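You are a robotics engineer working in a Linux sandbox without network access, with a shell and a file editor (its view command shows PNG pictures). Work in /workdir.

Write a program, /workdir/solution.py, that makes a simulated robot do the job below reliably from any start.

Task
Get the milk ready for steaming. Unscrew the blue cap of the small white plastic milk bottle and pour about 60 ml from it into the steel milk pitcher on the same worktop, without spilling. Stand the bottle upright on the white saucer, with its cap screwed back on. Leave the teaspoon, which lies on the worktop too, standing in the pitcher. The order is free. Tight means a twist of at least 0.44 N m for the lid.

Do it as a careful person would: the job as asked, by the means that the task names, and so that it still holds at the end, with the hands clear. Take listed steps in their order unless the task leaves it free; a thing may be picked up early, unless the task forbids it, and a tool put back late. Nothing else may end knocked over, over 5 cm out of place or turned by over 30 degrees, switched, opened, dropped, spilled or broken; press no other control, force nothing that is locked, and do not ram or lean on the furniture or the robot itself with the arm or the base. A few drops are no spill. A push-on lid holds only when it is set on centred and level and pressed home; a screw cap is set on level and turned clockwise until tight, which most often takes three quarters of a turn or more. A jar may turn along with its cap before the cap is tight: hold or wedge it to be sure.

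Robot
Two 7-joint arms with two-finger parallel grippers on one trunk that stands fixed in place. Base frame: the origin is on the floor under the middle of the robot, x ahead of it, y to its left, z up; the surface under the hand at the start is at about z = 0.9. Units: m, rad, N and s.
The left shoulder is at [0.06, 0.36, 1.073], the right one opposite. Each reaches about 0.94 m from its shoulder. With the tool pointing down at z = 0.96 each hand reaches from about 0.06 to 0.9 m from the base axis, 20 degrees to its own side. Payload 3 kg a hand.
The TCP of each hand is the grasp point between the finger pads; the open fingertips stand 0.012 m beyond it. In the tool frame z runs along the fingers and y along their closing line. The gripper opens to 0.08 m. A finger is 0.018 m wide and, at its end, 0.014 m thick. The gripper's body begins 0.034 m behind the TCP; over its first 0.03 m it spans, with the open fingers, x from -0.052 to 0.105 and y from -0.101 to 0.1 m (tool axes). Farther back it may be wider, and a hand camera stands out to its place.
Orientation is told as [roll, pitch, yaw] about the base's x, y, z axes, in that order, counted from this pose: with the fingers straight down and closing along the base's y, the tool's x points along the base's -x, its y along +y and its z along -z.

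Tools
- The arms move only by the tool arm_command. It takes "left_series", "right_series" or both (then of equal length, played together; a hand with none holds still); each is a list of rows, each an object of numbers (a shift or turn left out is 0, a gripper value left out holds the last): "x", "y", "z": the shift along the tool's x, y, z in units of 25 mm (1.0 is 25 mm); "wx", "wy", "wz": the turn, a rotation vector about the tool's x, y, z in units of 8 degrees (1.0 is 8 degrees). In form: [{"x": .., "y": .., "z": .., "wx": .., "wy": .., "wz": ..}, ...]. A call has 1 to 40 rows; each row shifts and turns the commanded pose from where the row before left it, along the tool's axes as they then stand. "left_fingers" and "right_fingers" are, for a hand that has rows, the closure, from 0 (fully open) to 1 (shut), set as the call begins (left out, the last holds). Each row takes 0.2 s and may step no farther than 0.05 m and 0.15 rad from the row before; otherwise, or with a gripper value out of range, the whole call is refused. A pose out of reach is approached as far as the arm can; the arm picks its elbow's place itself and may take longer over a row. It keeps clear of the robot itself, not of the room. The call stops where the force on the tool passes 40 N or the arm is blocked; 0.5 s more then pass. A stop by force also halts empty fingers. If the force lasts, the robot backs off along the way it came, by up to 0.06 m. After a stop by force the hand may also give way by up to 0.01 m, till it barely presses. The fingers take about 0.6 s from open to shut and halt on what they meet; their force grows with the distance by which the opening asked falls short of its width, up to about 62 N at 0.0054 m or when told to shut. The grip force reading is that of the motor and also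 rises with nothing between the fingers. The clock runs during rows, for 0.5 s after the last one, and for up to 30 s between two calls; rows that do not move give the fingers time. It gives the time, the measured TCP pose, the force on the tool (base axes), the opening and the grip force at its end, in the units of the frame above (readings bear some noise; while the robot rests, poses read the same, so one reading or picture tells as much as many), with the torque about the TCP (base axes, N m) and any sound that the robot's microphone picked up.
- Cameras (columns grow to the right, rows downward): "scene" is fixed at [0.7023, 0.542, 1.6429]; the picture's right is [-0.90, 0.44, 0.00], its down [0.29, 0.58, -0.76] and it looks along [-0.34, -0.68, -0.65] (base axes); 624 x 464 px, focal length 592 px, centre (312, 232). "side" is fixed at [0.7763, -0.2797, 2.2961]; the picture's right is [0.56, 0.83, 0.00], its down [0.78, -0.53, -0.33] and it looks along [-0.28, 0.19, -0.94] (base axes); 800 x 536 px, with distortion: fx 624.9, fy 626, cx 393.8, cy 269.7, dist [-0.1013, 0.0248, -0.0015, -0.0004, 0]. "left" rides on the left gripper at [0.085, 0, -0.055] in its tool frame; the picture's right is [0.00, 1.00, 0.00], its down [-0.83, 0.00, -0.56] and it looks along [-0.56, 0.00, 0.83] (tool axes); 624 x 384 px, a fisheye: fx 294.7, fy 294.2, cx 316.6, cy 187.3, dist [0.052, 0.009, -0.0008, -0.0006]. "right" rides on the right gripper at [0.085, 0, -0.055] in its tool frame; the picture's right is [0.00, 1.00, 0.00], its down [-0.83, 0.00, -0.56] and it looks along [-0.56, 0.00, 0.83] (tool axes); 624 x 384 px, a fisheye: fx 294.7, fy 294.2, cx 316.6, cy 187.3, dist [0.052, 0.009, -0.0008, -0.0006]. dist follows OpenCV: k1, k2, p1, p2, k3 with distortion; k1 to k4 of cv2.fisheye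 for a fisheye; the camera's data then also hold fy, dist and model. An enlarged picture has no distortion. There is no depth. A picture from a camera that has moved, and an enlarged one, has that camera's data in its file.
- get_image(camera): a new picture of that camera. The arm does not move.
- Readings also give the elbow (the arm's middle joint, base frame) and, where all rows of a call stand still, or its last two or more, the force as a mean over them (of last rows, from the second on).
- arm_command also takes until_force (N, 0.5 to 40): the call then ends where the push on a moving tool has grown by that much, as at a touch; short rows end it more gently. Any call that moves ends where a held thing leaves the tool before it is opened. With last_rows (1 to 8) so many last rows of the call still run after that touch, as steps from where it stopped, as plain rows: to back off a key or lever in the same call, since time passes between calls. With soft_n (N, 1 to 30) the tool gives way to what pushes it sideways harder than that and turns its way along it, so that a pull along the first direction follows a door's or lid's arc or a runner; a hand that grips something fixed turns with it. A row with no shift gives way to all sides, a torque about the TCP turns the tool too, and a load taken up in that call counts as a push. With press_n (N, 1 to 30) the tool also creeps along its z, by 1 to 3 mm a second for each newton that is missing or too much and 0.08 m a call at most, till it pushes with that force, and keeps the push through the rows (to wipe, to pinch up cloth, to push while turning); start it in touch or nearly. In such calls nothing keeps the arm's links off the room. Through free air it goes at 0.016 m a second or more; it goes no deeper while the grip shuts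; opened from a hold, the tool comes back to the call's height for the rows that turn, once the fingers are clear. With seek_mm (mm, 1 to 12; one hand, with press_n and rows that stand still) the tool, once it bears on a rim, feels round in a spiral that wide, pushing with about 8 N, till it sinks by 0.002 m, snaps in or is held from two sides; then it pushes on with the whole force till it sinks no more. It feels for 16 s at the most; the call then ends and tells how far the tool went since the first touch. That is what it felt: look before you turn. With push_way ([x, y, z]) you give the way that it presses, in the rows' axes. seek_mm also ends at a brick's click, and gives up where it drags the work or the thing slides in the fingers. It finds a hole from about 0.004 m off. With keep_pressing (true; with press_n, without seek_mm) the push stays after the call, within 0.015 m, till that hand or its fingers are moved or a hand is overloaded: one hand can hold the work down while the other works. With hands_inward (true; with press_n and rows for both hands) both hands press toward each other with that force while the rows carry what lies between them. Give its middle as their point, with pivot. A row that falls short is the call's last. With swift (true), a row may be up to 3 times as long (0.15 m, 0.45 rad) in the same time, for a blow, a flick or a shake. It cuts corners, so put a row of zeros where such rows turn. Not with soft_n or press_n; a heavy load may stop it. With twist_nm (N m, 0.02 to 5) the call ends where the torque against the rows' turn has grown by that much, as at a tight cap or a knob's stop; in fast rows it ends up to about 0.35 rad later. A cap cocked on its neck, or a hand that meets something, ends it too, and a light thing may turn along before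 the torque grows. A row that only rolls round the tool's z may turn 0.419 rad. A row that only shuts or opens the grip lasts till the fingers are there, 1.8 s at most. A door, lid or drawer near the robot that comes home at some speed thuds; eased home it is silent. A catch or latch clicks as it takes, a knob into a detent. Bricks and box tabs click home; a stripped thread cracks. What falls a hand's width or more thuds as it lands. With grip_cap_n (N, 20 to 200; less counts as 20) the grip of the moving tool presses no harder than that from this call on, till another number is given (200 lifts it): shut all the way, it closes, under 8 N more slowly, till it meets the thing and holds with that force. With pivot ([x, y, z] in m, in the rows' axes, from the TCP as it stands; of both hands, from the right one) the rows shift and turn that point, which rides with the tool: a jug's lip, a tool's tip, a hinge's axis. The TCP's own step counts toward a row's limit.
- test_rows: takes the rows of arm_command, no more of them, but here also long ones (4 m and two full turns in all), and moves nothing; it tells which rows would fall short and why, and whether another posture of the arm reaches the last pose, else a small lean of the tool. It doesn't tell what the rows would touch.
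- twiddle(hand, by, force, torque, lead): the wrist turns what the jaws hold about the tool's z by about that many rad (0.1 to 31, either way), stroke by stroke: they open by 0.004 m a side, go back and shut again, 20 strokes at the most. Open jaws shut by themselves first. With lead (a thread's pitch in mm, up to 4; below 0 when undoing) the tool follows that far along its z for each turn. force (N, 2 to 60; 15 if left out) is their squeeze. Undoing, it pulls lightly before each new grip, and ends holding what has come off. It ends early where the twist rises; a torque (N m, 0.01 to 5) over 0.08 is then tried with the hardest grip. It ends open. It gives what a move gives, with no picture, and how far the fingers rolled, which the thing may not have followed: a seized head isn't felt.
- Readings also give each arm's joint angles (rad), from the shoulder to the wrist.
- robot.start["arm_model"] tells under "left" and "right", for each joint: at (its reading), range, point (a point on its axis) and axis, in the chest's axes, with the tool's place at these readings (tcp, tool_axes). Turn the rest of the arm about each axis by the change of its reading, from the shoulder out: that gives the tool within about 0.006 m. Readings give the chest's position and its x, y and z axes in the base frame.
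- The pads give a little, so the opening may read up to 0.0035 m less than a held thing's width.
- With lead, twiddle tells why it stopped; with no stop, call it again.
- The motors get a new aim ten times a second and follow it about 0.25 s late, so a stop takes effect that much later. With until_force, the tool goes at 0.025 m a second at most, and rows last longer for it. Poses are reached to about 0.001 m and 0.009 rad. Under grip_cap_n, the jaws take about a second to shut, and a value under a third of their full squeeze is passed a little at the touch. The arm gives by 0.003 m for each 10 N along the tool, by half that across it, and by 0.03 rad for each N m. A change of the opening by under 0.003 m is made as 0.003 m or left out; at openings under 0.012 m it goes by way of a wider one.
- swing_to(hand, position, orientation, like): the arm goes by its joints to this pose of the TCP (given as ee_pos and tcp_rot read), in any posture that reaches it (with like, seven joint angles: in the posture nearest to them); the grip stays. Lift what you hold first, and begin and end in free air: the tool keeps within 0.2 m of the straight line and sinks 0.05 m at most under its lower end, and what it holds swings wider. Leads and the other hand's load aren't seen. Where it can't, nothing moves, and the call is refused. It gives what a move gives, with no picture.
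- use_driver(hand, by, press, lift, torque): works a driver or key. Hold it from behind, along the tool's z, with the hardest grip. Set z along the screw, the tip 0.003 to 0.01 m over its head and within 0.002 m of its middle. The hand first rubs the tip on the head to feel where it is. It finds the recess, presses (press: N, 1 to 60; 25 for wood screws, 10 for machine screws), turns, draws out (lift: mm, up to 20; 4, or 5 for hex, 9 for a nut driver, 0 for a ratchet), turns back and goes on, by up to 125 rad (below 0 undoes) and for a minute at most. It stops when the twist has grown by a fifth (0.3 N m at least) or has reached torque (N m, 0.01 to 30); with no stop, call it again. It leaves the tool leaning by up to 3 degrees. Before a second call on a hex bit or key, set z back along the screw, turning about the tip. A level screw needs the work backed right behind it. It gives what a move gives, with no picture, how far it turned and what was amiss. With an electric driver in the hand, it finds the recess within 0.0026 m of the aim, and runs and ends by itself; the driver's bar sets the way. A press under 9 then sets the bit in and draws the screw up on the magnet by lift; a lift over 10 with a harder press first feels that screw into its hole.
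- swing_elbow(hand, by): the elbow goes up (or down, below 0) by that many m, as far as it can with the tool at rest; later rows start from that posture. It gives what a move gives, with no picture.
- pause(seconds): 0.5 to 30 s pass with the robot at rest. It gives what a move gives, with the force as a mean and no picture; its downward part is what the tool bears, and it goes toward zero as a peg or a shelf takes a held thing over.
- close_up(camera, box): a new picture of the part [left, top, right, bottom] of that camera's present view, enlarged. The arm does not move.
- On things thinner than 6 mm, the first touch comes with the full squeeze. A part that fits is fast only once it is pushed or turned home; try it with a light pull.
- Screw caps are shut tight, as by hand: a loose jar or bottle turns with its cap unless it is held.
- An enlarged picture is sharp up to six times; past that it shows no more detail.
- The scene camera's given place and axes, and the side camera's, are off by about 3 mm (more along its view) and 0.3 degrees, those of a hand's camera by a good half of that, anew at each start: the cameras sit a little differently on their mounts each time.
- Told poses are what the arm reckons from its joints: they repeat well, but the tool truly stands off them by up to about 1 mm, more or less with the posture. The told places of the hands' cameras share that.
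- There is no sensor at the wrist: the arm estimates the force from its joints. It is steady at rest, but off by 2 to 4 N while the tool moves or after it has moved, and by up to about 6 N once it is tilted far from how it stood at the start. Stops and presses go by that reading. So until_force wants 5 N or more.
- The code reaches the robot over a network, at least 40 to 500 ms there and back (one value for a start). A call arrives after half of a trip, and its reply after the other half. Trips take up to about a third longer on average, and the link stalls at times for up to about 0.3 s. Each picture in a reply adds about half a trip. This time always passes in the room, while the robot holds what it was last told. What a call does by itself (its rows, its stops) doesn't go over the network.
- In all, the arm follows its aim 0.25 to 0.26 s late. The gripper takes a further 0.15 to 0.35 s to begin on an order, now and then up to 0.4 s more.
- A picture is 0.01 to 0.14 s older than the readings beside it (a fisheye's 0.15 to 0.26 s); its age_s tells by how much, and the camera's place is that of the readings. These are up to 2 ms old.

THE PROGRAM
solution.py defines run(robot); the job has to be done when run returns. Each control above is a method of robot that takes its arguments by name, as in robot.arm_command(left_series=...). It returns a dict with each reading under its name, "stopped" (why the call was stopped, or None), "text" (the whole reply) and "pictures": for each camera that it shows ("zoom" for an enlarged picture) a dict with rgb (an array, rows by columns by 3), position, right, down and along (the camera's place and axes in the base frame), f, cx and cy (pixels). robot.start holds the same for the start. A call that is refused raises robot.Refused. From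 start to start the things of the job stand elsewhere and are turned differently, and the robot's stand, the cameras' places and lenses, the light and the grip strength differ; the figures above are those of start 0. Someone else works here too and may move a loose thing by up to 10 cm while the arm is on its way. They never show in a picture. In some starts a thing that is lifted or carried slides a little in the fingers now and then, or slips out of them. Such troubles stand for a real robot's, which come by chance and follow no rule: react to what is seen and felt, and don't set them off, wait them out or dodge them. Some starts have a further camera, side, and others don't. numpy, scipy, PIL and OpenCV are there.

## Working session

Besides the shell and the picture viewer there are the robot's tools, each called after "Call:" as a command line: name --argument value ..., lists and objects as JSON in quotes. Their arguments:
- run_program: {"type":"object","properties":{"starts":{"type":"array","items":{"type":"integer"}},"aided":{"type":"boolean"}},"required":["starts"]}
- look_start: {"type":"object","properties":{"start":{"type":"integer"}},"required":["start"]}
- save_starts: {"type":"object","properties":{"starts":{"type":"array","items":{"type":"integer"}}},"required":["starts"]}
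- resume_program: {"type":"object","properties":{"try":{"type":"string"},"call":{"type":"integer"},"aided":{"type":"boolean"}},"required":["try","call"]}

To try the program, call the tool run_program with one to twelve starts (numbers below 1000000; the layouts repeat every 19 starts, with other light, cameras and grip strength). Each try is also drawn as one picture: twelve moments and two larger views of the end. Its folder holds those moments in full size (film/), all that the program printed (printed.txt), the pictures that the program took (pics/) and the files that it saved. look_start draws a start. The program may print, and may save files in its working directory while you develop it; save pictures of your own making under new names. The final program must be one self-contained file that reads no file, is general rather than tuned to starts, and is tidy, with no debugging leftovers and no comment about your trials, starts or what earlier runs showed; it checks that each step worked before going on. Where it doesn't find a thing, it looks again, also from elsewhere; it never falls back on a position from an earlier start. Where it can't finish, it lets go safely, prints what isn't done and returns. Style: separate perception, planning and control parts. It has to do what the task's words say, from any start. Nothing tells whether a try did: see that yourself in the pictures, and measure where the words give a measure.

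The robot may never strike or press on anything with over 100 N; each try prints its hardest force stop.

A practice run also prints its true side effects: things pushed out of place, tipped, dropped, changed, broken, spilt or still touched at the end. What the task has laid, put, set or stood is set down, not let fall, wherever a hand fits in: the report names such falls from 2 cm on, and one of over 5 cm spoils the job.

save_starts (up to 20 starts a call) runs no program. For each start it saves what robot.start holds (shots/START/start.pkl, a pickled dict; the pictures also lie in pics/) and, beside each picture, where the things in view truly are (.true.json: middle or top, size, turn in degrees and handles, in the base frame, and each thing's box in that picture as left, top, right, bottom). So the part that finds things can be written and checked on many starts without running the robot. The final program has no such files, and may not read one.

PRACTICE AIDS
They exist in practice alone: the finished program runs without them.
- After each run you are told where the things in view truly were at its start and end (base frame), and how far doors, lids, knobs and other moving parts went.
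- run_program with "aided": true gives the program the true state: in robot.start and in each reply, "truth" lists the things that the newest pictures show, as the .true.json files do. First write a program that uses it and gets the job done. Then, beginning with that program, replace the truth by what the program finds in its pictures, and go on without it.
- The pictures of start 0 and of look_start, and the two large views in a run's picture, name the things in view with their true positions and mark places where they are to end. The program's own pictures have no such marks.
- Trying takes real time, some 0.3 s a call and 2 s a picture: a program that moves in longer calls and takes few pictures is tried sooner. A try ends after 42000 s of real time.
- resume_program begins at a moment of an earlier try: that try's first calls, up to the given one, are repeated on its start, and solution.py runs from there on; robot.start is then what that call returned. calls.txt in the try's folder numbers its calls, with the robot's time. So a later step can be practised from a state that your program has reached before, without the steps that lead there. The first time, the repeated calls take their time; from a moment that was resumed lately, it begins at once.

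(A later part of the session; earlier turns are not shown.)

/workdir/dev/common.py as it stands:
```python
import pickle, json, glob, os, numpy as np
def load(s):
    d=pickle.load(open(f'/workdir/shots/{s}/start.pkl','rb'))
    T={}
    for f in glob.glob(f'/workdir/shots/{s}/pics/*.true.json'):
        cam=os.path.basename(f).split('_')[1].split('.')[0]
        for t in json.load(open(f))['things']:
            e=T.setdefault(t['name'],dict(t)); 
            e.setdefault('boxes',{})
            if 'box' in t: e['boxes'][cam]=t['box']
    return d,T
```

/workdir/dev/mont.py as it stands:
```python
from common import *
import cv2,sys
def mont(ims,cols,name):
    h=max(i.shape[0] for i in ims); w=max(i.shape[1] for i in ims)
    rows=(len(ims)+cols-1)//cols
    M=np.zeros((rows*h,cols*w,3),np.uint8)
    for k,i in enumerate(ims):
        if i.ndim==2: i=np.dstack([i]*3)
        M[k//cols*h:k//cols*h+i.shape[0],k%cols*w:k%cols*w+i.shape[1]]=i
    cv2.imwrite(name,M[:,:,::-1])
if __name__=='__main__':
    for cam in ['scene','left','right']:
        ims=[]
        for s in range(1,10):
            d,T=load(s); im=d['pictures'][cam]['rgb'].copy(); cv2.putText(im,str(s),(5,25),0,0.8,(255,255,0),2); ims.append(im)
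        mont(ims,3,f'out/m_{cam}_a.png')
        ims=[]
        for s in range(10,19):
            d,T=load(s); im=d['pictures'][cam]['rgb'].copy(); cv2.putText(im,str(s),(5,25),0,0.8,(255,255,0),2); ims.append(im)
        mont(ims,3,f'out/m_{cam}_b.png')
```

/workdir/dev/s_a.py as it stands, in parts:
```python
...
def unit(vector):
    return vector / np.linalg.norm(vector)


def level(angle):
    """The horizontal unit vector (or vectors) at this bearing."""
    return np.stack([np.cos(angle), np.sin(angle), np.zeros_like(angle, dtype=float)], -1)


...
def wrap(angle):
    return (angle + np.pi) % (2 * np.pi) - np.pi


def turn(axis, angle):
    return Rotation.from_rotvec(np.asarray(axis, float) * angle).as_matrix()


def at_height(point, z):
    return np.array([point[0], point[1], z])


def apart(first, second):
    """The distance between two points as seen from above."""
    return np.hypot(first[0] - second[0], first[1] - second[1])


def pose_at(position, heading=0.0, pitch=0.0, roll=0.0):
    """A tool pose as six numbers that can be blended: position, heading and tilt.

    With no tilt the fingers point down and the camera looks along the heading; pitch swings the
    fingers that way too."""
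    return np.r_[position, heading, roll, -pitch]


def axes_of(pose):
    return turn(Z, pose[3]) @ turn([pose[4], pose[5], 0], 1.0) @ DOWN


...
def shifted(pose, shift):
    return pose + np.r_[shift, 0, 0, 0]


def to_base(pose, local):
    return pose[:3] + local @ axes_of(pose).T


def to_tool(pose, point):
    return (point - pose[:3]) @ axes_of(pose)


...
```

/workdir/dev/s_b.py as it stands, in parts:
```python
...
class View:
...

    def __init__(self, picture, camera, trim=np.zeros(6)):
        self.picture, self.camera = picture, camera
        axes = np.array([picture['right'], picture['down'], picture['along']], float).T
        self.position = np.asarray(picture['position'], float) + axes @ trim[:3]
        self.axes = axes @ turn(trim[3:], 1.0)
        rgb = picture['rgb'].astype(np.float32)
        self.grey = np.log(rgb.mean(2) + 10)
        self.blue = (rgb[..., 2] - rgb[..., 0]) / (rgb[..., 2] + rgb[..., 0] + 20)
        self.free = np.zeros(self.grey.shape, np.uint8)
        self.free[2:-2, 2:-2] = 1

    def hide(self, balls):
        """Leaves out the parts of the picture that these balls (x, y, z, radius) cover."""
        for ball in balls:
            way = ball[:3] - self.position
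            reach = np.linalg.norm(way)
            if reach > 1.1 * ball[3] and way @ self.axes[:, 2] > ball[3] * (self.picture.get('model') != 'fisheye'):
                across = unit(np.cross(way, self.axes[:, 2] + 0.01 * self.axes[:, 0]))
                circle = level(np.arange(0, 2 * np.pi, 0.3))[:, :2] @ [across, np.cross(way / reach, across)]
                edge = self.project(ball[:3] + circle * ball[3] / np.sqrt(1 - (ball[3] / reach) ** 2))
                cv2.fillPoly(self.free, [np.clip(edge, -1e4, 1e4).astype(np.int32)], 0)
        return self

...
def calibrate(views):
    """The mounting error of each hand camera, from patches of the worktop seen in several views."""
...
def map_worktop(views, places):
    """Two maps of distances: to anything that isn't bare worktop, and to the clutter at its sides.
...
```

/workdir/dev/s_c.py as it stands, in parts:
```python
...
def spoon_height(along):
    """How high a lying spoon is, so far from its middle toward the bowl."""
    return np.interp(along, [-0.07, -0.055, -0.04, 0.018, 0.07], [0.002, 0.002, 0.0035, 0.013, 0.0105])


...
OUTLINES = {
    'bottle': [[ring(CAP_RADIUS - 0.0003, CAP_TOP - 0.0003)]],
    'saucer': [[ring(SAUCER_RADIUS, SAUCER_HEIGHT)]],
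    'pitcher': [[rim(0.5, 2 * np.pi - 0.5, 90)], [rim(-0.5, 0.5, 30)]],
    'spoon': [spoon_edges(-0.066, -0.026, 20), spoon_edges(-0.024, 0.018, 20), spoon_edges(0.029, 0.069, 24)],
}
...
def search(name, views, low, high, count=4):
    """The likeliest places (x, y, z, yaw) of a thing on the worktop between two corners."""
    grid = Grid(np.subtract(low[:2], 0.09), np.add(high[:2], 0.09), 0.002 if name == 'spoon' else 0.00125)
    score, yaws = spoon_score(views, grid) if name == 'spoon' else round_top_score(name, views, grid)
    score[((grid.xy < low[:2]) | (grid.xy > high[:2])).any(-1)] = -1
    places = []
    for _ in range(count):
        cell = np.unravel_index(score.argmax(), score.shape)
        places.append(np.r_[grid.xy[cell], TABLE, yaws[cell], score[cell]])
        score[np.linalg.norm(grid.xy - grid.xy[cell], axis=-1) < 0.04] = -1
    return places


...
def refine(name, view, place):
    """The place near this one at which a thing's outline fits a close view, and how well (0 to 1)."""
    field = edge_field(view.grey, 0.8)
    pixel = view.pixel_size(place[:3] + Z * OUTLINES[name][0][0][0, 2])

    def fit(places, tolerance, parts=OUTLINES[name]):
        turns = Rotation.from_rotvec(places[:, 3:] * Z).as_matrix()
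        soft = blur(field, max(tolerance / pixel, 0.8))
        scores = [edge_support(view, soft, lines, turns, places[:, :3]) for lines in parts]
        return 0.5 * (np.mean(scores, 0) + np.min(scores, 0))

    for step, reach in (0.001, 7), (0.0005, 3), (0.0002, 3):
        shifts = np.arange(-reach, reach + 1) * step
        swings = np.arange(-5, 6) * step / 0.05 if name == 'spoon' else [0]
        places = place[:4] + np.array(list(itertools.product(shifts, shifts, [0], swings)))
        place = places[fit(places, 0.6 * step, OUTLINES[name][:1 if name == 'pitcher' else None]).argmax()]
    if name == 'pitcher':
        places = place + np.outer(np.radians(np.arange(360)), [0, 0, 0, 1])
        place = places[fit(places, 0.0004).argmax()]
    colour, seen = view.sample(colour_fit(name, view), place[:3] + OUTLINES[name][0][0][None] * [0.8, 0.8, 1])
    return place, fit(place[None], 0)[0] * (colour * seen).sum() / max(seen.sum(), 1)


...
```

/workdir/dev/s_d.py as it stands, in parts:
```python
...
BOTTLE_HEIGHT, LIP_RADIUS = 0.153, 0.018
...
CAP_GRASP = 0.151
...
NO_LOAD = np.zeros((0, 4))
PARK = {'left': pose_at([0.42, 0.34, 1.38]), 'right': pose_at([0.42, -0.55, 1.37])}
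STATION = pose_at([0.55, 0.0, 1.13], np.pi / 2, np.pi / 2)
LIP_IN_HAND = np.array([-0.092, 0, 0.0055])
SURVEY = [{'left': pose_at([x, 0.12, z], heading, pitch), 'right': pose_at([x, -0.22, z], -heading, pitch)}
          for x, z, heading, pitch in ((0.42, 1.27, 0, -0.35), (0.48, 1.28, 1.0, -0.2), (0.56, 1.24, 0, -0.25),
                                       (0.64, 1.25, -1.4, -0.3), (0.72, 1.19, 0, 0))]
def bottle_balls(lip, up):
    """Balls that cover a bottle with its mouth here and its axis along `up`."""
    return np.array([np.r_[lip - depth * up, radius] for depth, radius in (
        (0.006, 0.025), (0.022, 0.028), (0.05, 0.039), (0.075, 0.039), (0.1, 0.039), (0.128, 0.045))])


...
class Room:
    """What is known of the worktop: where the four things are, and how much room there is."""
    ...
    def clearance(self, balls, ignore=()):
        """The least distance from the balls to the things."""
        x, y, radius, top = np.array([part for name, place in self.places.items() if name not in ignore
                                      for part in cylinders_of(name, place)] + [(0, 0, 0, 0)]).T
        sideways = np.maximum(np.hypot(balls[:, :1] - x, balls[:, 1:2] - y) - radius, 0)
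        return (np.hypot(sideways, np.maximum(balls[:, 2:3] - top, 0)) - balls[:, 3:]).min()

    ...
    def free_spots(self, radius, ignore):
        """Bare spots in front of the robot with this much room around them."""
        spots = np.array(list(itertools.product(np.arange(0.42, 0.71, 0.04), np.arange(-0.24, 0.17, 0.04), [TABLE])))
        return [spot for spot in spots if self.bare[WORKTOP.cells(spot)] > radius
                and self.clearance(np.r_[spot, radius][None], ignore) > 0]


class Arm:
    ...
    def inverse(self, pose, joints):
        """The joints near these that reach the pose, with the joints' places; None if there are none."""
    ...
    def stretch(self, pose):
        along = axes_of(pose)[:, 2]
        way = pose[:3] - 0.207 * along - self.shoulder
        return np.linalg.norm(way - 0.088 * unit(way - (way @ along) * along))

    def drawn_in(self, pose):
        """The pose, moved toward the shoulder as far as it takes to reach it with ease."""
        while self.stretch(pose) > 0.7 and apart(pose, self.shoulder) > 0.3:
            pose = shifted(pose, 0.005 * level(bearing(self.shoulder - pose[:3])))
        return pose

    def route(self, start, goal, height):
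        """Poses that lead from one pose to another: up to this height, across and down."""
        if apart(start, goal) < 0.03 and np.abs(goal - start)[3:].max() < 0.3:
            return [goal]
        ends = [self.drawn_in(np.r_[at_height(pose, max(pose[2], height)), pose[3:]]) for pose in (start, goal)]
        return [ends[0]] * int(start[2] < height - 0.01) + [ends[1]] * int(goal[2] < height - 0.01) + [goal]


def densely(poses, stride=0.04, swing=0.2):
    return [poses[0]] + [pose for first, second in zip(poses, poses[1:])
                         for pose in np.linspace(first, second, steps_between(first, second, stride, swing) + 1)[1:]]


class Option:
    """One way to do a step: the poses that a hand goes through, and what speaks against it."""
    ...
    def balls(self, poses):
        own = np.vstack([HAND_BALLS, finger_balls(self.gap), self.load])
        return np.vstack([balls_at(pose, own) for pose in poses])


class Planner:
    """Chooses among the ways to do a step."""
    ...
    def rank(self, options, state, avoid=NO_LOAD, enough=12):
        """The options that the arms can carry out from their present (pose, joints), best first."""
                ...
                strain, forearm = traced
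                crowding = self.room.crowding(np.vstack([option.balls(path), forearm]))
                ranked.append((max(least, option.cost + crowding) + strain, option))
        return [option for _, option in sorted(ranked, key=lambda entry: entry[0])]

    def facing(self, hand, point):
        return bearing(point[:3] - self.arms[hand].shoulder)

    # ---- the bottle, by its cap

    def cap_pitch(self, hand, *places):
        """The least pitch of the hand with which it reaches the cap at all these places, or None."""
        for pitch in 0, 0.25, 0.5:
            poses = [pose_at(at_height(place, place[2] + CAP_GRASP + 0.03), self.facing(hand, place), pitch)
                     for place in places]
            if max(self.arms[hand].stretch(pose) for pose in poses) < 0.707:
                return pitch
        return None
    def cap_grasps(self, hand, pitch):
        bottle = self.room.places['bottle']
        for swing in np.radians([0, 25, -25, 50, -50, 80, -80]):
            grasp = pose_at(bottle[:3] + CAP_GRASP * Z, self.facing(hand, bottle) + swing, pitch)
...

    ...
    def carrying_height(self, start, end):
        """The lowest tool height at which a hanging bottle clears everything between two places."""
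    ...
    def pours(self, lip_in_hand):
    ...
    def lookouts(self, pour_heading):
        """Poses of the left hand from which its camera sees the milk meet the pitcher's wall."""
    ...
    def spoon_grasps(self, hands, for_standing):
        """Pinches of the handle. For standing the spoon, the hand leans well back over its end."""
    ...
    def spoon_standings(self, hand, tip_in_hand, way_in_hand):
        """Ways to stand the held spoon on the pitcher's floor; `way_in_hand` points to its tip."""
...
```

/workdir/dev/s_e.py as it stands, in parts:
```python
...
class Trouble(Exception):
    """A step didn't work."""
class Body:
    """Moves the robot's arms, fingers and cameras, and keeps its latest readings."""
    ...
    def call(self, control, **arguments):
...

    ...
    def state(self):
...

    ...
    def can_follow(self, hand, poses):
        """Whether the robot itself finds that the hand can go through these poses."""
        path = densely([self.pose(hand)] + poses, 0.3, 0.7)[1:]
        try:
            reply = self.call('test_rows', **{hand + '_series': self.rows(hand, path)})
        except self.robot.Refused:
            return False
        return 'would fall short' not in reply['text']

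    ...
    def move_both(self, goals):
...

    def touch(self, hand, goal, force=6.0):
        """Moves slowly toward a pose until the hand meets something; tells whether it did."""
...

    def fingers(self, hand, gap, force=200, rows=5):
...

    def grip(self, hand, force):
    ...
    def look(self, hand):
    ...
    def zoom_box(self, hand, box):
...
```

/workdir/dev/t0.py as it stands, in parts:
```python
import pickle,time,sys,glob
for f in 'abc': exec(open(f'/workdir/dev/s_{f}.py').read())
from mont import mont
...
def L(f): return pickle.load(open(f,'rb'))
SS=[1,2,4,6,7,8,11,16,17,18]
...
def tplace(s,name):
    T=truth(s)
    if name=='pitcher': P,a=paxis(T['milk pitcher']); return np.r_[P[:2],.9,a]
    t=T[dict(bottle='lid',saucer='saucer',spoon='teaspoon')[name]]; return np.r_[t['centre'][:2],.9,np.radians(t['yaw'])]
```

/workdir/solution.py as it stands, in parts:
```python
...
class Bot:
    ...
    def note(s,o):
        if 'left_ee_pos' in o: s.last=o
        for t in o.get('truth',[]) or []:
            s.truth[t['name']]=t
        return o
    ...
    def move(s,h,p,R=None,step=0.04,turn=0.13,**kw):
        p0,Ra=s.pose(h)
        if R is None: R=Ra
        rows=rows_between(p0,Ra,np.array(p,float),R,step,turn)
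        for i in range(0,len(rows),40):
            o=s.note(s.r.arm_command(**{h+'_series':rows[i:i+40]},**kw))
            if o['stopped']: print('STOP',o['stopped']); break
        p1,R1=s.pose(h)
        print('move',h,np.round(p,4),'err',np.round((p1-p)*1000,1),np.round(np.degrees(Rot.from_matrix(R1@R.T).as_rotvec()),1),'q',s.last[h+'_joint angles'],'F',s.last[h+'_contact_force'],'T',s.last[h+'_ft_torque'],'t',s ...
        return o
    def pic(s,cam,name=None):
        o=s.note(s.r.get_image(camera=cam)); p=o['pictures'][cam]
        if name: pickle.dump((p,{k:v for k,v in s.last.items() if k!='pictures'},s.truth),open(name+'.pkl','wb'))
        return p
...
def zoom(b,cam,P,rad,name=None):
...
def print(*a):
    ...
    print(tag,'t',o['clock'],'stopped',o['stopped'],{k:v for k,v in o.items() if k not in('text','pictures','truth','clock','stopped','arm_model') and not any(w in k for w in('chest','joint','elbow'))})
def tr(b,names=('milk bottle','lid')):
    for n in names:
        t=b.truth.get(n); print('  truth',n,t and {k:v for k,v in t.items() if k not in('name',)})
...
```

```bash
cd /workdir/dev; python3 - <<'E'
s=open('s_b.py').read()
old=s[s.index("    def __init__(self, picture, camera"):s.index("        rgb = picture['rgb']")]
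s=s.replace(old,'''    def __init__(self, picture, camera, trim):
        self.picture, self.camera = picture, camera
        self.mount(trim)
''')
s=s.replace('''    def hide(self, balls):''','''    def mount(self, trim):
        axes = np.array([self.picture[key] for key in ('right', 'down', 'along')], float).T
        self.position = np.asarray(self.picture['position'], float) + axes @ trim[:3]
        self.axes = axes @ turn(trim[3:], 1.0)

    def hide(self, balls):''')
open('s_b.py','w').write(s)
s=open('s_c.py').read()
s=s.replace("TABLE, yaws[cell], score[cell]])","TABLE, yaws[cell]])").replace("places = place[:4] + np.array","places = place + np.array")
open('s_c.py','w').write(s)
s=open('s_d.py').read()
s=s.replace('''    # ---- the bottle, by its cap
''','''    def viewpoints(self, hand, name, height, load, attempt):
        """Poses from which a hand looks down at a thing, from another side at each attempt."""
        place = self.room.places[name]
        aside = (0, 0.09, -0.09)[attempt % 3]
        for swing in np.radians([0, 30, -30, 60, -60]):
            heading = self.facing(hand, place) + swing
            position = at_height(place, height) + aside * level(heading + np.pi / 2) + 0.01 * level(heading)
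            yield Option(hand, [self.arms[hand].drawn_in(pose_at(position, heading))], abs(swing), load=load,
                         ignore=[name] + ['bottle'] * (len(load) > 0), height=height)

    # ---- the bottle, by its cap
''')
open('s_d.py','w').write(s)
E
cat > s_f.py <<'E'
# ============================================================================================ job

AREA = (0.28, -0.45), (1.02, 0.36)
LOOK_RADIUS = {'bottle': 0.05, 'pitcher': 0.07, 'saucer': 0.085, 'spoon': 0.095}
GOOD_FIT = {'bottle': 0.45, 'pitcher': 0.42, 'saucer': 0.4, 'spoon': 0.38}
WAITING = pose_at([0.52, -0.24, 1.19], np.pi / 2, np.pi / 2)
TARGET_ML = 60


class Job:
    def __init__(self, robot):
        self.body, self.planner = Body(robot), Planner(robot.start)
        self.places = {}

    # ---- looking

    def survey(self, names):
        """Looks over the whole worktop with both hands."""
        body, wides, zooms = self.body, [], []
        body.move_both({hand: pose_at([body.pose(hand)[0], SURVEY[0][hand][1], 1.31]) for hand in HANDS})
        for stop in SURVEY:
            body.move_both(stop)
            for hand in HANDS:
                wides.append(body.look(hand))
                if not stop[hand][3]:
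                    zooms.append(body.zoom_box(hand, (160, 0, 472, 300)))
        body.trim = calibrate(wides)
        for view in wides + zooms:
            view.mount(body.trim[view.camera])
        for name in names:
            guesses = search(name, wides + zooms, *AREA)
            fits = [sorted((refine(name, view, guess) for view in wides + zooms), key=lambda fit: -fit[1])
                    for guess in guesses]
            self.places[name] = max(fits, key=lambda found: found[0][1] + found[1][1])[0][0]
        self.planner.room = Room(self.places, *map_worktop(wides, self.places.values()))

    def spot(self, name, hand):
        """Finds a thing near its last place in a hand's present view; tells how far it is from there."""
        wide, last = self.body.look(hand), self.places[name]
        for guesses in (lambda: [last], lambda: search(name, [wide], last - 0.14, last + 0.14, 3)):
            for guess in guesses():
                close = self.body.zoom(wide, guess[:3] + OUTLINES[name][0][0][0, 2] * Z, LOOK_RADIUS[name])
                place, fit = refine(name, close, guess) if close else (None, 0)
                if fit > GOOD_FIT[name]:
                    self.places[name] = place
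                    return apart(place, last) + 0.06 * abs(wrap(place[3] - last[3]))
        return None

    def find(self, name, hand, height):
        """Looks for a thing from one side after another."""
        for attempt in range(6):
            self.go(self.choose(self.planner.viewpoints(hand, name, height + 0.08 * (attempt // 3),
                                                        self.body.load[hand], attempt)))
            if self.spot(name, hand) is not None:
                return
        raise Trouble(f'the {name} is not to be seen')

    # ---- getting about

    def choose(self, options, avoid=NO_LOAD, needed=True):
        for option in self.planner.rank(options, self.body.state(), avoid)[:12]:
            if self.body.can_follow(option.hand, option.route + option.poses[1:]):
                return option
        if needed:
            raise Trouble('no clear way was found')
        return None

    def go(self, option, pace=1.0):
        self.body.move(option.hand, *option.route, pace=pace)

    def park(self, hand):
        start = self.body.pose(hand)
        if np.abs(start - PARK[hand]).max() > 0.02:
            self.body.move(hand, *self.planner.arms[hand].route(start, PARK[hand], 1.25))

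    def approach(self, name, hand, options, height):
        """Takes a hand to the start of the best option, and makes sure from there where the thing is."""
        for _ in range(5):
            option, before = self.choose(options()), self.places[name]
            self.go(option)
            change = self.spot(name, option.hand)
            if change is None:
                self.find(name, option.hand, height)
            elif change < 0.012:
                after = self.places[name]
                swing = wrap(after[3] - before[3]) * (name == 'spoon')
                option.poses = [np.r_[after[:3] + turn(Z, swing) @ (pose[:3] - before[:3]), pose[3] + swing, pose[4:]]
                                for pose in option.poses]
                return option
        raise Trouble(f'the {name} does not stay in place')

    # ---- the bottle

    def lift_bottle(self, hand, *onward):
        """Takes the bottle by its cap, such that the hand also reaches the places that follow."""
        body, planner = self.body, self.planner
        self.park(HANDS[hand == 'left'])
        for _ in range(4):
            body.fingers(hand, 0.08, rows=1)
            pitch = planner.cap_pitch(hand, self.places['bottle'], *onward) or 0
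            option = self.approach('bottle', hand, lambda: planner.cap_grasps(hand, pitch), 1.2)
            body.move(hand, option.poses[1], pace=0.7)
            if body.touch(hand, option.poses[2], 8.0):
                body.move(hand, option.poses[0])
                continue
            if abs(body.grip(hand, 45) - 0.041) < 0.004:
                self.hang_bottle(hand, self.places['bottle'][:3])
                body.move(hand, shifted(body.pose(hand), 0.03 * Z), pace=0.4)
                if body.gap(hand) > 0.03:
                    return
            body.load[hand] = NO_LOAD
            body.fingers(hand, 0.08)
            body.move(hand, option.poses[0])
        raise Trouble('the bottle could not be lifted')

    def hang_bottle(self, hand, foot):
        pose = self.body.pose(hand)
        self.foot_in_hand = to_tool(pose, foot) * [1, 0, 1]
        up = Z @ axes_of(pose)
        self.body.load[hand] = bottle_balls(self.foot_in_hand + BOTTLE_HEIGHT * up, up)

    def set_bottle_down(self, hand, option):
        body = self.body
        body.move(hand, option.poses[1], shifted(option.poses[2], 0.008 * Z), pace=0.5)
        if not body.touch(hand, shifted(option.poses[2], -0.008 * Z), 7.0):
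            raise Trouble('the bottle met nothing to stand on')
        self.places['bottle'] = np.r_[to_base(body.pose(hand), self.foot_in_hand)[:2], option.spot[2], 0]
        body.fingers(hand, 0.08)
        body.load[hand] = NO_LOAD
        body.move(hand, shifted(body.pose(hand), 0.035 * Z), shifted(option.poses[0], 0.045 * Z), pace=0.7)

    def bottle_settings(self, hand, spots):
        start = self.body.pose(hand)
        for option in self.planner.bottle_settings(hand, self.foot_in_hand, -start[5], spots):
            option.height = self.planner.carrying_height(start, option.spot)
            yield option

    def pass_bottle_on(self, hand, goal):
        """Stands the bottle where the other hand can take it to the goal."""
        planner = self.planner
        spots = [(spot, 8 * apart(spot, goal)) for spot in planner.room.free_spots(0.07, ['bottle'])
                 if all(planner.cap_pitch(each, spot) == 0 for each in HANDS)]
        option = self.choose(self.bottle_settings(hand, sorted(spots, key=lambda entry: entry[1])[:12]))
        self.go(option, 0.7)
        self.set_bottle_down(hand, option)

    def open_bottle(self):
        body, planner = self.body, self.planner
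        if planner.cap_pitch('left', self.places['bottle']) != 0:
            self.lift_bottle('right')
            self.pass_bottle_on('right', STATION)
        self.lift_bottle('left')
        lip = to_base(STATION, LIP_IN_HAND)
        over = pose_at(lip + (CAP_GRASP - BOTTLE_HEIGHT) * Z)
        body.move('left', *planner.arms['left'].route(body.pose('left'), over, over[2]), pace=0.7)
        body.look('left')
        body.move('right', shifted(STATION, [0, -0.16, 0.05]), shifted(STATION, -0.09 * Y))
        body.look('right')
        body.move('right', STATION, pace=0.5)
        if abs(body.grip('right', 35) - 0.068) > 0.005:
            raise Trouble('the right hand did not get hold of the bottle')
        body.look('right')
        reply = body.call('twiddle', hand='left', by=-12.0, force=40, torque=2.0, lead=-3)
        if 'come off' not in reply['text']:
            raise Trouble('the cap did not come off')
        body.load['left'] = np.array([[0, 0, 0.003, 0.024]])
        body.load['right'] = bottle_balls(LIP_IN_HAND, -X)
        self.cap_off = body.pose('left')
        body.look('left')
        body.move('left', shifted(self.cap_off, 0.03 * Z), pace=0.3)
        self.view_mouth()

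    def view_mouth(self):
        body = self.body
        lip = to_base(STATION, LIP_IN_HAND)
        body.move('left', pose_at(lip + [0.02, 0, 0.09]))
        load, body.load['right'] = body.load['right'], NO_LOAD
        wide = body.look('left')
        body.zoom(wide, lip, 0.04)
        body.zoom(wide, body.pose('left')[:3], 0.035)
        body.look('right')
        body.load['right'] = load

    def close_bottle(self):
        body = self.body
        body.move('right', *self.planner.arms['right'].route(body.pose('right'), STATION, STATION[2]), pace=0.5)
        body.move('left', pose_at(to_base(STATION, LIP_IN_HAND) + [0.02, 0, 0.14]))
        self.view_mouth()
        body.move('left', shifted(self.cap_off, 0.03 * Z), shifted(self.cap_off, 0.008 * Z), pace=0.6)
        body.look('left')
        body.touch('left', shifted(self.cap_off, -0.012 * Z), 6.0)
        body.look('left')
        body.call('twiddle', hand='left', by=14.0, force=30, torque=0.65, lead=3)
        body.look('left')
        end = body.pose('left')
        body.move('left', pose_at(end[:3]))
        if abs(body.grip('left', 45) - 0.041) > 0.004:
            raise Trouble('the left hand did not get hold of the cap')
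        self.hang_bottle('left', body.pose('left')[:3] - CAP_GRASP * Z)
        body.fingers('right', 0.08)
        body.load['right'] = NO_LOAD
        body.move('right', shifted(STATION, -0.09 * Y), pace=0.6)
        body.look('right')
        body.move('right', shifted(STATION, [0, -0.16, 0.05]), PARK['right'])

    def stand_bottle(self):
        hand = 'left'
        if self.planner.cap_pitch(hand, self.places['saucer']) != 0:
            self.pass_bottle_on(hand, self.places['saucer'])
            hand = 'right'
            self.lift_bottle(hand, self.places['saucer'])
        option = self.approach('saucer', hand, lambda: self.bottle_settings(
            hand, [(self.places['saucer'][:3] + 0.008 * Z, 0)]), 1.2)
        self.set_bottle_down(hand, option)
        self.spot('bottle', hand)

    # ---- pouring

    def pour(self):
        body, planner = self.body, self.planner
        body.move('right', WAITING, pace=0.5)
        self.find('pitcher', 'left', 1.33)
        pour = self.choose(planner.pours(LIP_IN_HAND))
        self.go(pour, 0.5)
        body.move('right', pour.poses[1], pace=0.4)
        pour.load = body.load['right']
        lookout = self.choose(planner.lookouts(pour.heading), pour.balls(pour.poses[1:]))
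        standby = body.pose('left')
        self.go(lookout)
        self.spot('pitcher', 'left')
        self.fill(pour.heading)
        body.move('left', *planner.arms['left'].route(body.pose('left'), standby, 1.26))
        body.move('right', pour.poses[0], pace=0.4)

    def fill(self, heading):
        pass

    # ---- the spoon

    def lift_spoon(self, hands, for_standing):
        body, planner = self.body, self.planner
        option = self.approach('spoon', hands[0], lambda: planner.spoon_grasps(hands, for_standing), 1.15)
        hand = option.hand
        body.fingers(hand, option.gap)
        body.move(hand, option.poses[1], shifted(option.poses[2], 0.006 * Z), pace=0.7)
        if body.touch(hand, shifted(option.poses[2], -0.005 * Z), 5.0):
            body.move(hand, shifted(body.pose(hand), 0.0007 * Z))
        body.look(hand)
        gap = body.grip(hand, 60)
        pose, spoon = body.pose(hand), self.places['spoon']
        way = level(spoon[3] + option.skew)
        pinch = at_height(spoon[:3] + option.along * level(spoon[3]), TABLE + spoon_height(option.along))
        self.pinch_in_hand = to_tool(pose, pinch) * [1, 0, 1]
        self.tip_in_hand = self.pinch_in_hand + ((0.07 - option.along) * way + (0.0105 - spoon_height(option.along)) * Z) @ axes_of(pose)
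        body.move(hand, shifted(pose, 0.02 * Z), pace=0.4)
        body.look(hand)
        return option if gap > 0.002 and body.gap(hand) > 0.002 else None

    def stand_spoon(self):
        body, planner = self.body, self.planner
        self.park('right')
        hand = 'left'
        if not self.choose(planner.spoon_grasps([hand], True), needed=False):
            self.relay_spoon()
        grasp = self.lift_spoon([hand], True)
        if not grasp:
            raise Trouble('the spoon could not be lifted')
        body.move(hand, grasp.poses[0], pace=0.7)
        way = unit(self.tip_in_hand - self.pinch_in_hand)
        option = self.choose(planner.spoon_standings(hand, self.tip_in_hand, way))
        self.go(option, 0.7)
        body.look(hand)
        body.move(hand, option.poses[1], pace=0.5)
        body.touch(hand, shifted(option.poses[2], 0.006 * option.way), 5.0)
        body.look(hand)
        body.fingers(hand, 0.014)
        body.look(hand)
        pose = body.pose(hand)
        body.move(hand, shifted(pose, -0.04 * axes_of(pose)[:, 2]), shifted(pose, 0.12 * Z - 0.04 * axes_of(pose)[:, 2]), pace=0.5)
        body.fingers(hand, 0.08, rows=1)
        self.go(self.choose(planner.viewpoints(hand, 'pitcher', 1.2, NO_LOAD, 0)))
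        self.spot('pitcher', hand)

    def relay_spoon(self):
        """Lays the spoon where the hand has room to take it by the end."""
        body, planner = self.body, self.planner
        grasp = self.lift_spoon(['left'], False)
        if not grasp:
            raise Trouble('the spoon could not be lifted')
        body.move('left', grasp.poses[0], pace=0.7)
        old, options = self.places['spoon'], []
        for spot in planner.room.free_spots(0.1, ['spoon']):
            for swing in np.radians([180, 120, 240]):
                new = np.r_[spot, planner.facing('left', spot) + swing]
                yaw = new[3] - old[3] - grasp.skew
                poses = [np.r_[new[:3] + turn(Z, new[3] - old[3]) @ (pose[:3] - old[:3]), pose[3] + yaw, pose[4:]] for pose in grasp.poses[1:]]
                room = planner.room.clearance(np.r_[spot, 0][None], ['spoon'])
                options.append(Option('left', [shifted(poses[1], 0.12 * Z), *poses], 10 * max(0, 0.16 - room) + 5 * apart(spot, [0.55, 0]) + abs(swing - np.pi), gap=grasp.gap, ignore=['spoon'], place=new))
        option = self.choose(options)
        self.go(option, 0.7)
        body.move('left', option.poses[1], shifted(option.poses[2], 0.006 * Z), pace=0.6)
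        body.touch('left', shifted(option.poses[2], -0.005 * Z), 5.0)
        body.fingers('left', 0.022)
        body.move('left', option.poses[0], pace=0.7)
        self.places['spoon'] = option.place


def run(robot):
    job = Job(robot)
    try:
        job.survey(OUTLINES)
        job.open_bottle()
        job.pour()
        job.close_bottle()
        job.stand_bottle()
        job.stand_spoon()
    except Trouble as trouble:
        print('Not done:', trouble)
E
cat > wrap.py <<'E'


# ---------------------------------------------------------------- dev only
import pickle, traceback, time, sys
np.set_printoptions(precision=4, suppress=True, linewidth=220)
LOG = open('log.txt', 'w')
def log(*a): print(*a, file=LOG, flush=True)
TRUTH = {}
class Proxy:
    def __init__(s, r): s.r = r; s.start = r.start; s.Refused = r.Refused; s.n = 0; s.last = r.start; s.shown = {}; s.note(r.start)
    def note(s, o):
        for t in o.get('truth') or []:
            TRUTH[t['name']] = t
            if t['name'] in ('milk bottle', 'lid', 'teaspoon', 'milk pitcher', 'saucer'):
                k = (t['centre'], t['yaw'], t['tilt'])
                if s.shown.get(t['name']) != k: s.shown[t['name']] = k; log('      T', t['name'], *k)
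    def __getattr__(s, name):
        def f(**kw):
            s.n += 1
            fr = [x.name for x in traceback.extract_stack() if x.name in vars(Job)]
            short = {k: (len(v) if k.endswith('series') else np.round(v, 3).tolist() if isinstance(v, float) else v) for k, v in kw.items()}
            try: o = getattr(s.r, name)(**kw)
            except Exception as e: log(s.n, name, short, 'REFUSED', e); raise
            if name == 'test_rows':
                if 'short' in o['text']: log(s.n, 'test', o['text'][:200])
                return o
            if 'left_ee_pos' in o: s.last = o
            l = s.last
            hs = [h for h in HANDS if h + '_series' in kw or kw.get('hand') == h]
            log(s.n, f"t={l['clock']:.1f}", '/'.join(fr[-2:]), name, str(short).replace("'", '').replace('_series', ''), *[f"| {h[0]} {l[h+'_ee_pos']} {l[h+'_tcp_rot']} F{l[h+'_contact_force']} g{l[h+'_finger_gap']} {l[h+'_gripper_force']}" for h in hs], '| STOP ' + str(o['stopped']) if o.get('stopped') else '')
            if name == 'twiddle' or o.get('stopped') or 'sound' in o['text']: log('   ', {k: v for k, v in o.items() if k not in ('text', 'pictures', 'truth', 'clock', 'stopped') and not any(w in k for w in ('chest', 'joint', 'elbow', 'left_', 'right_'))}, [l[h + '_ft_torque'] for h in hs])
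            s.note(o)
            return o
        return f
_seen = Body.seen
def seen(self, picture, hand):
    v = _seen(self, picture, hand); v.n = self.robot.n
    pickle.dump(dict(pic=picture, hand=hand, trim=self.trim[hand], free=np.packbits(v.free), pose={h: self.pose(h) for h in HANDS}, gap={h: self.gap(h) for h in HANDS}, truth={k: t for k, t in TRUTH.items() if k in ('milk bottle', 'lid', 'teaspoon', 'milk pitcher', 'saucer')}, clock=self.readings['clock'], where=[x.name for x in traceback.extract_stack() if x.name in vars(Job)], places=dict(JOB[0].places)), open(f'v{v.n:03d}.pkl', 'wb'))
    return v
Body.seen = seen
JOB = []
_init = Job.__init__
def init(self, robot): _init(self, robot); JOB.append(self)
Job.__init__ = init
_refine = refine
def refine(name, view, place):
    p, f = _refine(name, view, place)
    if JOB[0].planner.room: log('   refine', name, p, round(f, 2))
    return p, f
_choose = Job.choose
def choose(self, *a, **k):
    t = time.time(); o = _choose(self, *a, **k)
    log('   choose', o and (o.hand, o.poses[-1], round(o.cost, 2)), round(time.time() - t, 1), 's'); return o
Job.choose = choose
_survey = Job.survey
def survey(self, *a):
    _survey(self, *a); log('   survey', self.places, {h: t * 1e3 for h, t in self.body.trim.items()})
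    r = self.planner.room; pickle.dump(dict(places=dict(r.places), bare=r.bare, open=r.open_space, trim=self.body.trim, start={k: v for k, v in self.body.robot.start.items() if k != 'pictures'}), open('room.pkl', 'wb'))
Job.survey = survey
_run = run
def run(robot):
    try: _run(Proxy(robot))
    except Exception: log(traceback.format_exc()); print(traceback.format_exc()[-300:])
E
cat > build.sh <<'E'
#!/bin/bash
# build.sh [extra dev files...]  (no args = final, clean)
cd /workdir/dev; cat s_?.py "$@" > ../solution.py; python3 -c "import ast;ast.parse(open('/workdir/solution.py').read())"; wc -l ../solution.py
E
chmod +x build.sh; sed -i "s/for f in 'abc'/for f in 'abcdef'/" t0.py
cat > t7.py <<'E'
from t0 import *
from common import load
# offline planner check on all layouts, with clutter maps from run 006 where there is one
for s in SS:
    st=L(f'/workdir/runs/006_start{s}/start.pkl'); pl=Planner(st)
    places={n:tplace(s,n) for n in OUTLINES}
    V=[view(s,f's{k}{h}') for k in range(3) for h in HANDS]
    pl.room=Room(places,*map_worktop(V,places.values()))
    def stt(**kw):
        out={}
        for h in HANDS:
            p0=pose_at(st[h+'_ee_pos']); q=np.array(st[h+'_joint angles']); g=kw.get(h,PARK[h])
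            for p in densely([p0,g]): q=pl.arms[h].inverse(p,q)[0]
            out[h]=(g,q)
        return out
    def show(tag,opts,state,f=lambda o:'',**k):
        t=time.time(); R=pl.rank(opts,state,**k); print(f'  {tag} n={len(R)} {time.time()-t:.1f}s',*([R[0].poses[-1],round(R[0].cost,2),f(R[0])] if R else [])); return R
    print(s,len(pl.room.free_spots(.07,['bottle'])),len(pl.room.free_spots(.1,['spoon'])),[pl.cap_pitch(h,places['saucer']) for h in HANDS])
    show('cap',pl.cap_grasps('left',0),stt())
    P=show('pour',pl.pours(LIP_IN_HAND),stt(right=WAITING),lambda o:np.degrees(o.heading-pl.facing('right',places['pitcher'])))[0]
    P.load=bottle_balls(LIP_IN_HAND,-X)
    show('look',pl.lookouts(P.heading),stt(),avoid=P.balls(P.poses[1:]))
    places['bottle']=places['saucer']+[0,0,.008,0]
    R=show('spoon',pl.spoon_grasps(['left'],True),stt(),lambda o:o.skew); show('spoonR',pl.spoon_grasps(['right'],True),stt(),lambda o:o.skew)
    if not R: show('relay',pl.spoon_grasps(['left'],False),stt(),lambda o:(o.skew,o.along))
    b=np.array([np.cos(.68),0,np.sin(.68)])
    show('stand',pl.spoon_standings('left',np.array([-.006,0,.009])+b*.102,b),stt())
E
python3 t7.py 2>&1 | cut -c1-120
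```

```text
1 37 30 [0.5, 0]
  cap n=7 0.1s [ 0.48 -0.15  1.05 -0.88  0.    0.  ] 0.0 
  pour n=9 0.3s [ 0.43 -0.09  1.02  1.89  0.   -0.17] 6.25 60.00000000000001
  look n=12 0.1s [ 0.44  0.07  1.15 -2.3   0.   -0.28] 5.03 
  spoon n=12 0.1s [ 0.55  0.04  0.92 -1.45  0.    0.61] 0.43 0.0
  spoonR n=9 0.2s [ 0.55  0.04  0.92 -1.45  0.    0.61] 0.43 0.0
  stand n=0 0.0s
2 42 27 [0.25, 0]
  cap n=7 0.1s [ 0.4  -0.24  1.05 -1.05  0.    0.  ] 0.0 
  pour n=3 0.4s [ 0.48  0.01  1.02  1.74  0.   -0.17] 6.33 50.00000000000001
  look n=12 0.1s [ 0.51  0.16  1.15 -2.45  0.   -0.28] 5.03 
  spoon n=9 0.1s [0.56 0.16 0.92 1.4  0.   0.49] 1.3 -0.2617993877991494
  spoonR n=1 0.0s [0.57 0.16 0.92 1.66 0.   0.49] 3.81 0.0
  stand n=0 0.0s
4 20 9 [0.25, 0]
  cap n=7 0.1s [ 0.41 -0.24  1.05 -1.04  0.    0.  ] 0.0 
  pour n=8 0.3s [ 0.51 -0.04  1.02  1.63  0.   -0.17] 6.33 50.00000000000001
  look n=12 0.1s [ 0.56  0.1   1.15 -2.56  0.   -0.28] 5.03 
  spoon n=12 0.2s [ 0.44 -0.11  0.92 -1.03  0.    0.61] 0.27 0.0
  spoonR n=12 0.2s [ 0.44 -0.11  0.92 -1.03  0.    0.49] 0.51 0.0
  stand n=0 0.0s
6 36 25 [0.5, 0]
  cap n=7 0.1s [ 0.39 -0.19  1.05 -1.02  0.    0.  ] 0.0 
  pour n=1 0.4s [ 0.57  0.1   1.02  0.93  0.   -0.17] 8.04 10.000000000000002
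  look n=12 0.2s [ 0.66  0.25  1.15 -1.95  0.   -0.28] 5.82 
  spoon n=15 0.2s [ 0.44  0.04  0.92 -2.69  0.    0.73] 2.09 0.5235987755982988
  spoonR n=12 0.2s [0.44 0.04 0.92 3.07 0.   0.61] 0.27 0.0
  stand n=0 0.0s
7 45 13 [0.5, 0]
  cap n=7 0.1s [ 0.46 -0.18  1.05 -0.93  0.    0.  ] 0.0 
  pour n=0 0.3s
Traceback (most recent call last):
  File "/workdir/dev/t7.py", line 20, in <module>
    P=show('pour',pl.pours(LIP_IN_HAND),stt(right=WAITING),lambda o:np.degrees(o.heading-pl.facing('right',places['pitch
      ~~~~~~~~~~~~~~~~~~~~~~~~~~~~~~~~~~~~~~~~~~~~~~~~~~~~~~~~~~~~~~~~~~~~~~~~~~~~~~~~~~~~~~~~~~~~~~~~~~~~~~~~~~~~~~~~~~
IndexError: list index out of range
```

```bash
cd /workdir/dev; cat > t8.py <<'E'
from t0 import *
s=7
st=L(f'/workdir/runs/006_start{s}/start.pkl'); pl=Planner(st)
places={n:tplace(s,n) for n in OUTLINES}
V=[view(s,f's{k}{h}') for k in range(3) for h in HANDS]
pl.room=Room(places,*map_worktop(V,places.values()))
arm=pl.arms['right']; q=np.array(st['right_joint angles'])
for p in densely([pose_at(st['right_ee_pos']),WAITING]): q=arm.inverse(p,q)[0]
print(q)
for o in pl.pours(LIP_IN_HAND):
    print(np.degrees(o.heading).round(),round(o.cost,1),np.array([arm.stretch(p) for p in o.poses]),np.array([pl.room.clearance(o.balls([p]),o.ignore) for p in o.poses])*1e3,np.array([p[2] for p in o.poses]))
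    qq=q
    for p in densely([WAITING]+o.poses):
        r=arm.inverse(p,qq)
        if r is None: print('   fail',p,qq); break
        qq=r[0]
E
python3 t8.py
```

```text
[ 1.35 -0.92 -1.28  2.39  0.84  1.   -1.92]
53.0 11.2 [0.45 0.45 0.44 0.46 0.53] [70.66 66.23 36.8  32.98 40.46] [1.13 1.07 1.04 1.02 1.03]
   fail [ 0.56  0.09  1.1   0.93  0.   -1.32] [ 2.65 -0.29 -1.87  2.02  2.81  0.37 -3.13]
63.0 8.5 [0.45 0.45 0.45 0.47 0.53] [77.75 62.33 18.08 28.06 37.18] [1.13 1.07 1.01 1.01 1.02]
   fail [ 0.56  0.06  1.01  1.1   0.   -0.87] [ 2.78 -0.62 -1.89  1.85  2.36 -0.11 -3.  ]
73.0 6.7 [0.46 0.46 0.46 0.49 0.55] [86.36 39.86 18.08 32.13 42.62] [1.13 1.04 1.   1.   1.02]
   fail [ 0.57  0.06  1.    1.28  0.   -0.87] [ 2.68 -0.66 -1.83  2.07  1.29  0.03 -2.07]
83.0 6.5 [0.49 0.49 0.49 0.51 0.56] [94.32 41.68 27.29 41.48 51.04] [1.13 1.04 1.   1.   1.02]
   fail [ 0.59  0.06  1.    1.45  0.   -0.87] [ 2.7  -0.6  -1.96  2.04  1.03  0.31 -1.91]
93.0 6.3 [0.52 0.52 0.52 0.54 0.58] [94.32 44.84 37.98 52.2  60.98] [1.13 1.04 1.   1.   1.02]
   fail [ 0.6   0.05  1.    1.63  0.   -0.87] [ 2.72 -0.66 -2.03  1.94  0.79  0.51 -1.82]
103.0 6.2 [0.56 0.56 0.56 0.58 0.61] [94.32 49.01 49.21 63.27 69.77] [1.13 1.04 1.   1.   1.02]
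   fail [ 0.62  0.06  1.    1.8   0.   -0.87] [ 2.76 -0.75 -2.08  1.8   0.59  0.72 -1.77]
113.0 6.4 [0.61 0.6  0.61 0.61 0.63] [94.32 49.01 49.46 63.27 69.77] [1.13 1.04 1.   1.   1.02]
   fail [ 0.63  0.07  1.02  1.98  0.   -1.05] [ 2.78 -0.93 -2.04  1.6   0.52  0.96 -1.81]
123.0 6.6 [0.66 0.65 0.65 0.65 0.65] [94.32 49.01 49.46 63.27 69.77] [1.13 1.04 1.   1.   1.02]
   fail [ 0.63  0.09  1.13  2.15  0.   -1.42] [ 2.67 -0.99 -1.9   1.51  0.57  1.2  -1.77]
133.0 6.8 [0.71 0.7  0.69 0.69 0.68] [94.32 49.01 49.46 63.27 69.77] [1.13 1.04 1.   1.   1.02]
   fail [ 0.63  0.06  1.14  2.25  0.   -1.44] [ 2.66 -1.02 -1.89  1.46  0.52  1.34 -1.75]
143.0 6.9 [0.75 0.74 0.74 0.72 0.7 ] [94.32 49.01 49.46 63.27 69.77] [1.13 1.04 1.   1.   1.02]
   fail [ 0.63  0.07  1.14  2.41  0.   -1.44] [ 2.8  -1.12 -1.92  1.21  0.43  1.55 -1.7 ]
153.0 7.1 [0.8  0.79 0.78 0.75 0.72] [94.32 47.57 49.25 63.27 69.77] [1.13 1.04 1.   1.   1.02]
   fail [ 0.63  0.04  1.14  2.45  0.   -1.45] [ 2.72 -1.1  -1.89  1.27  0.44  1.59 -1.71]
```

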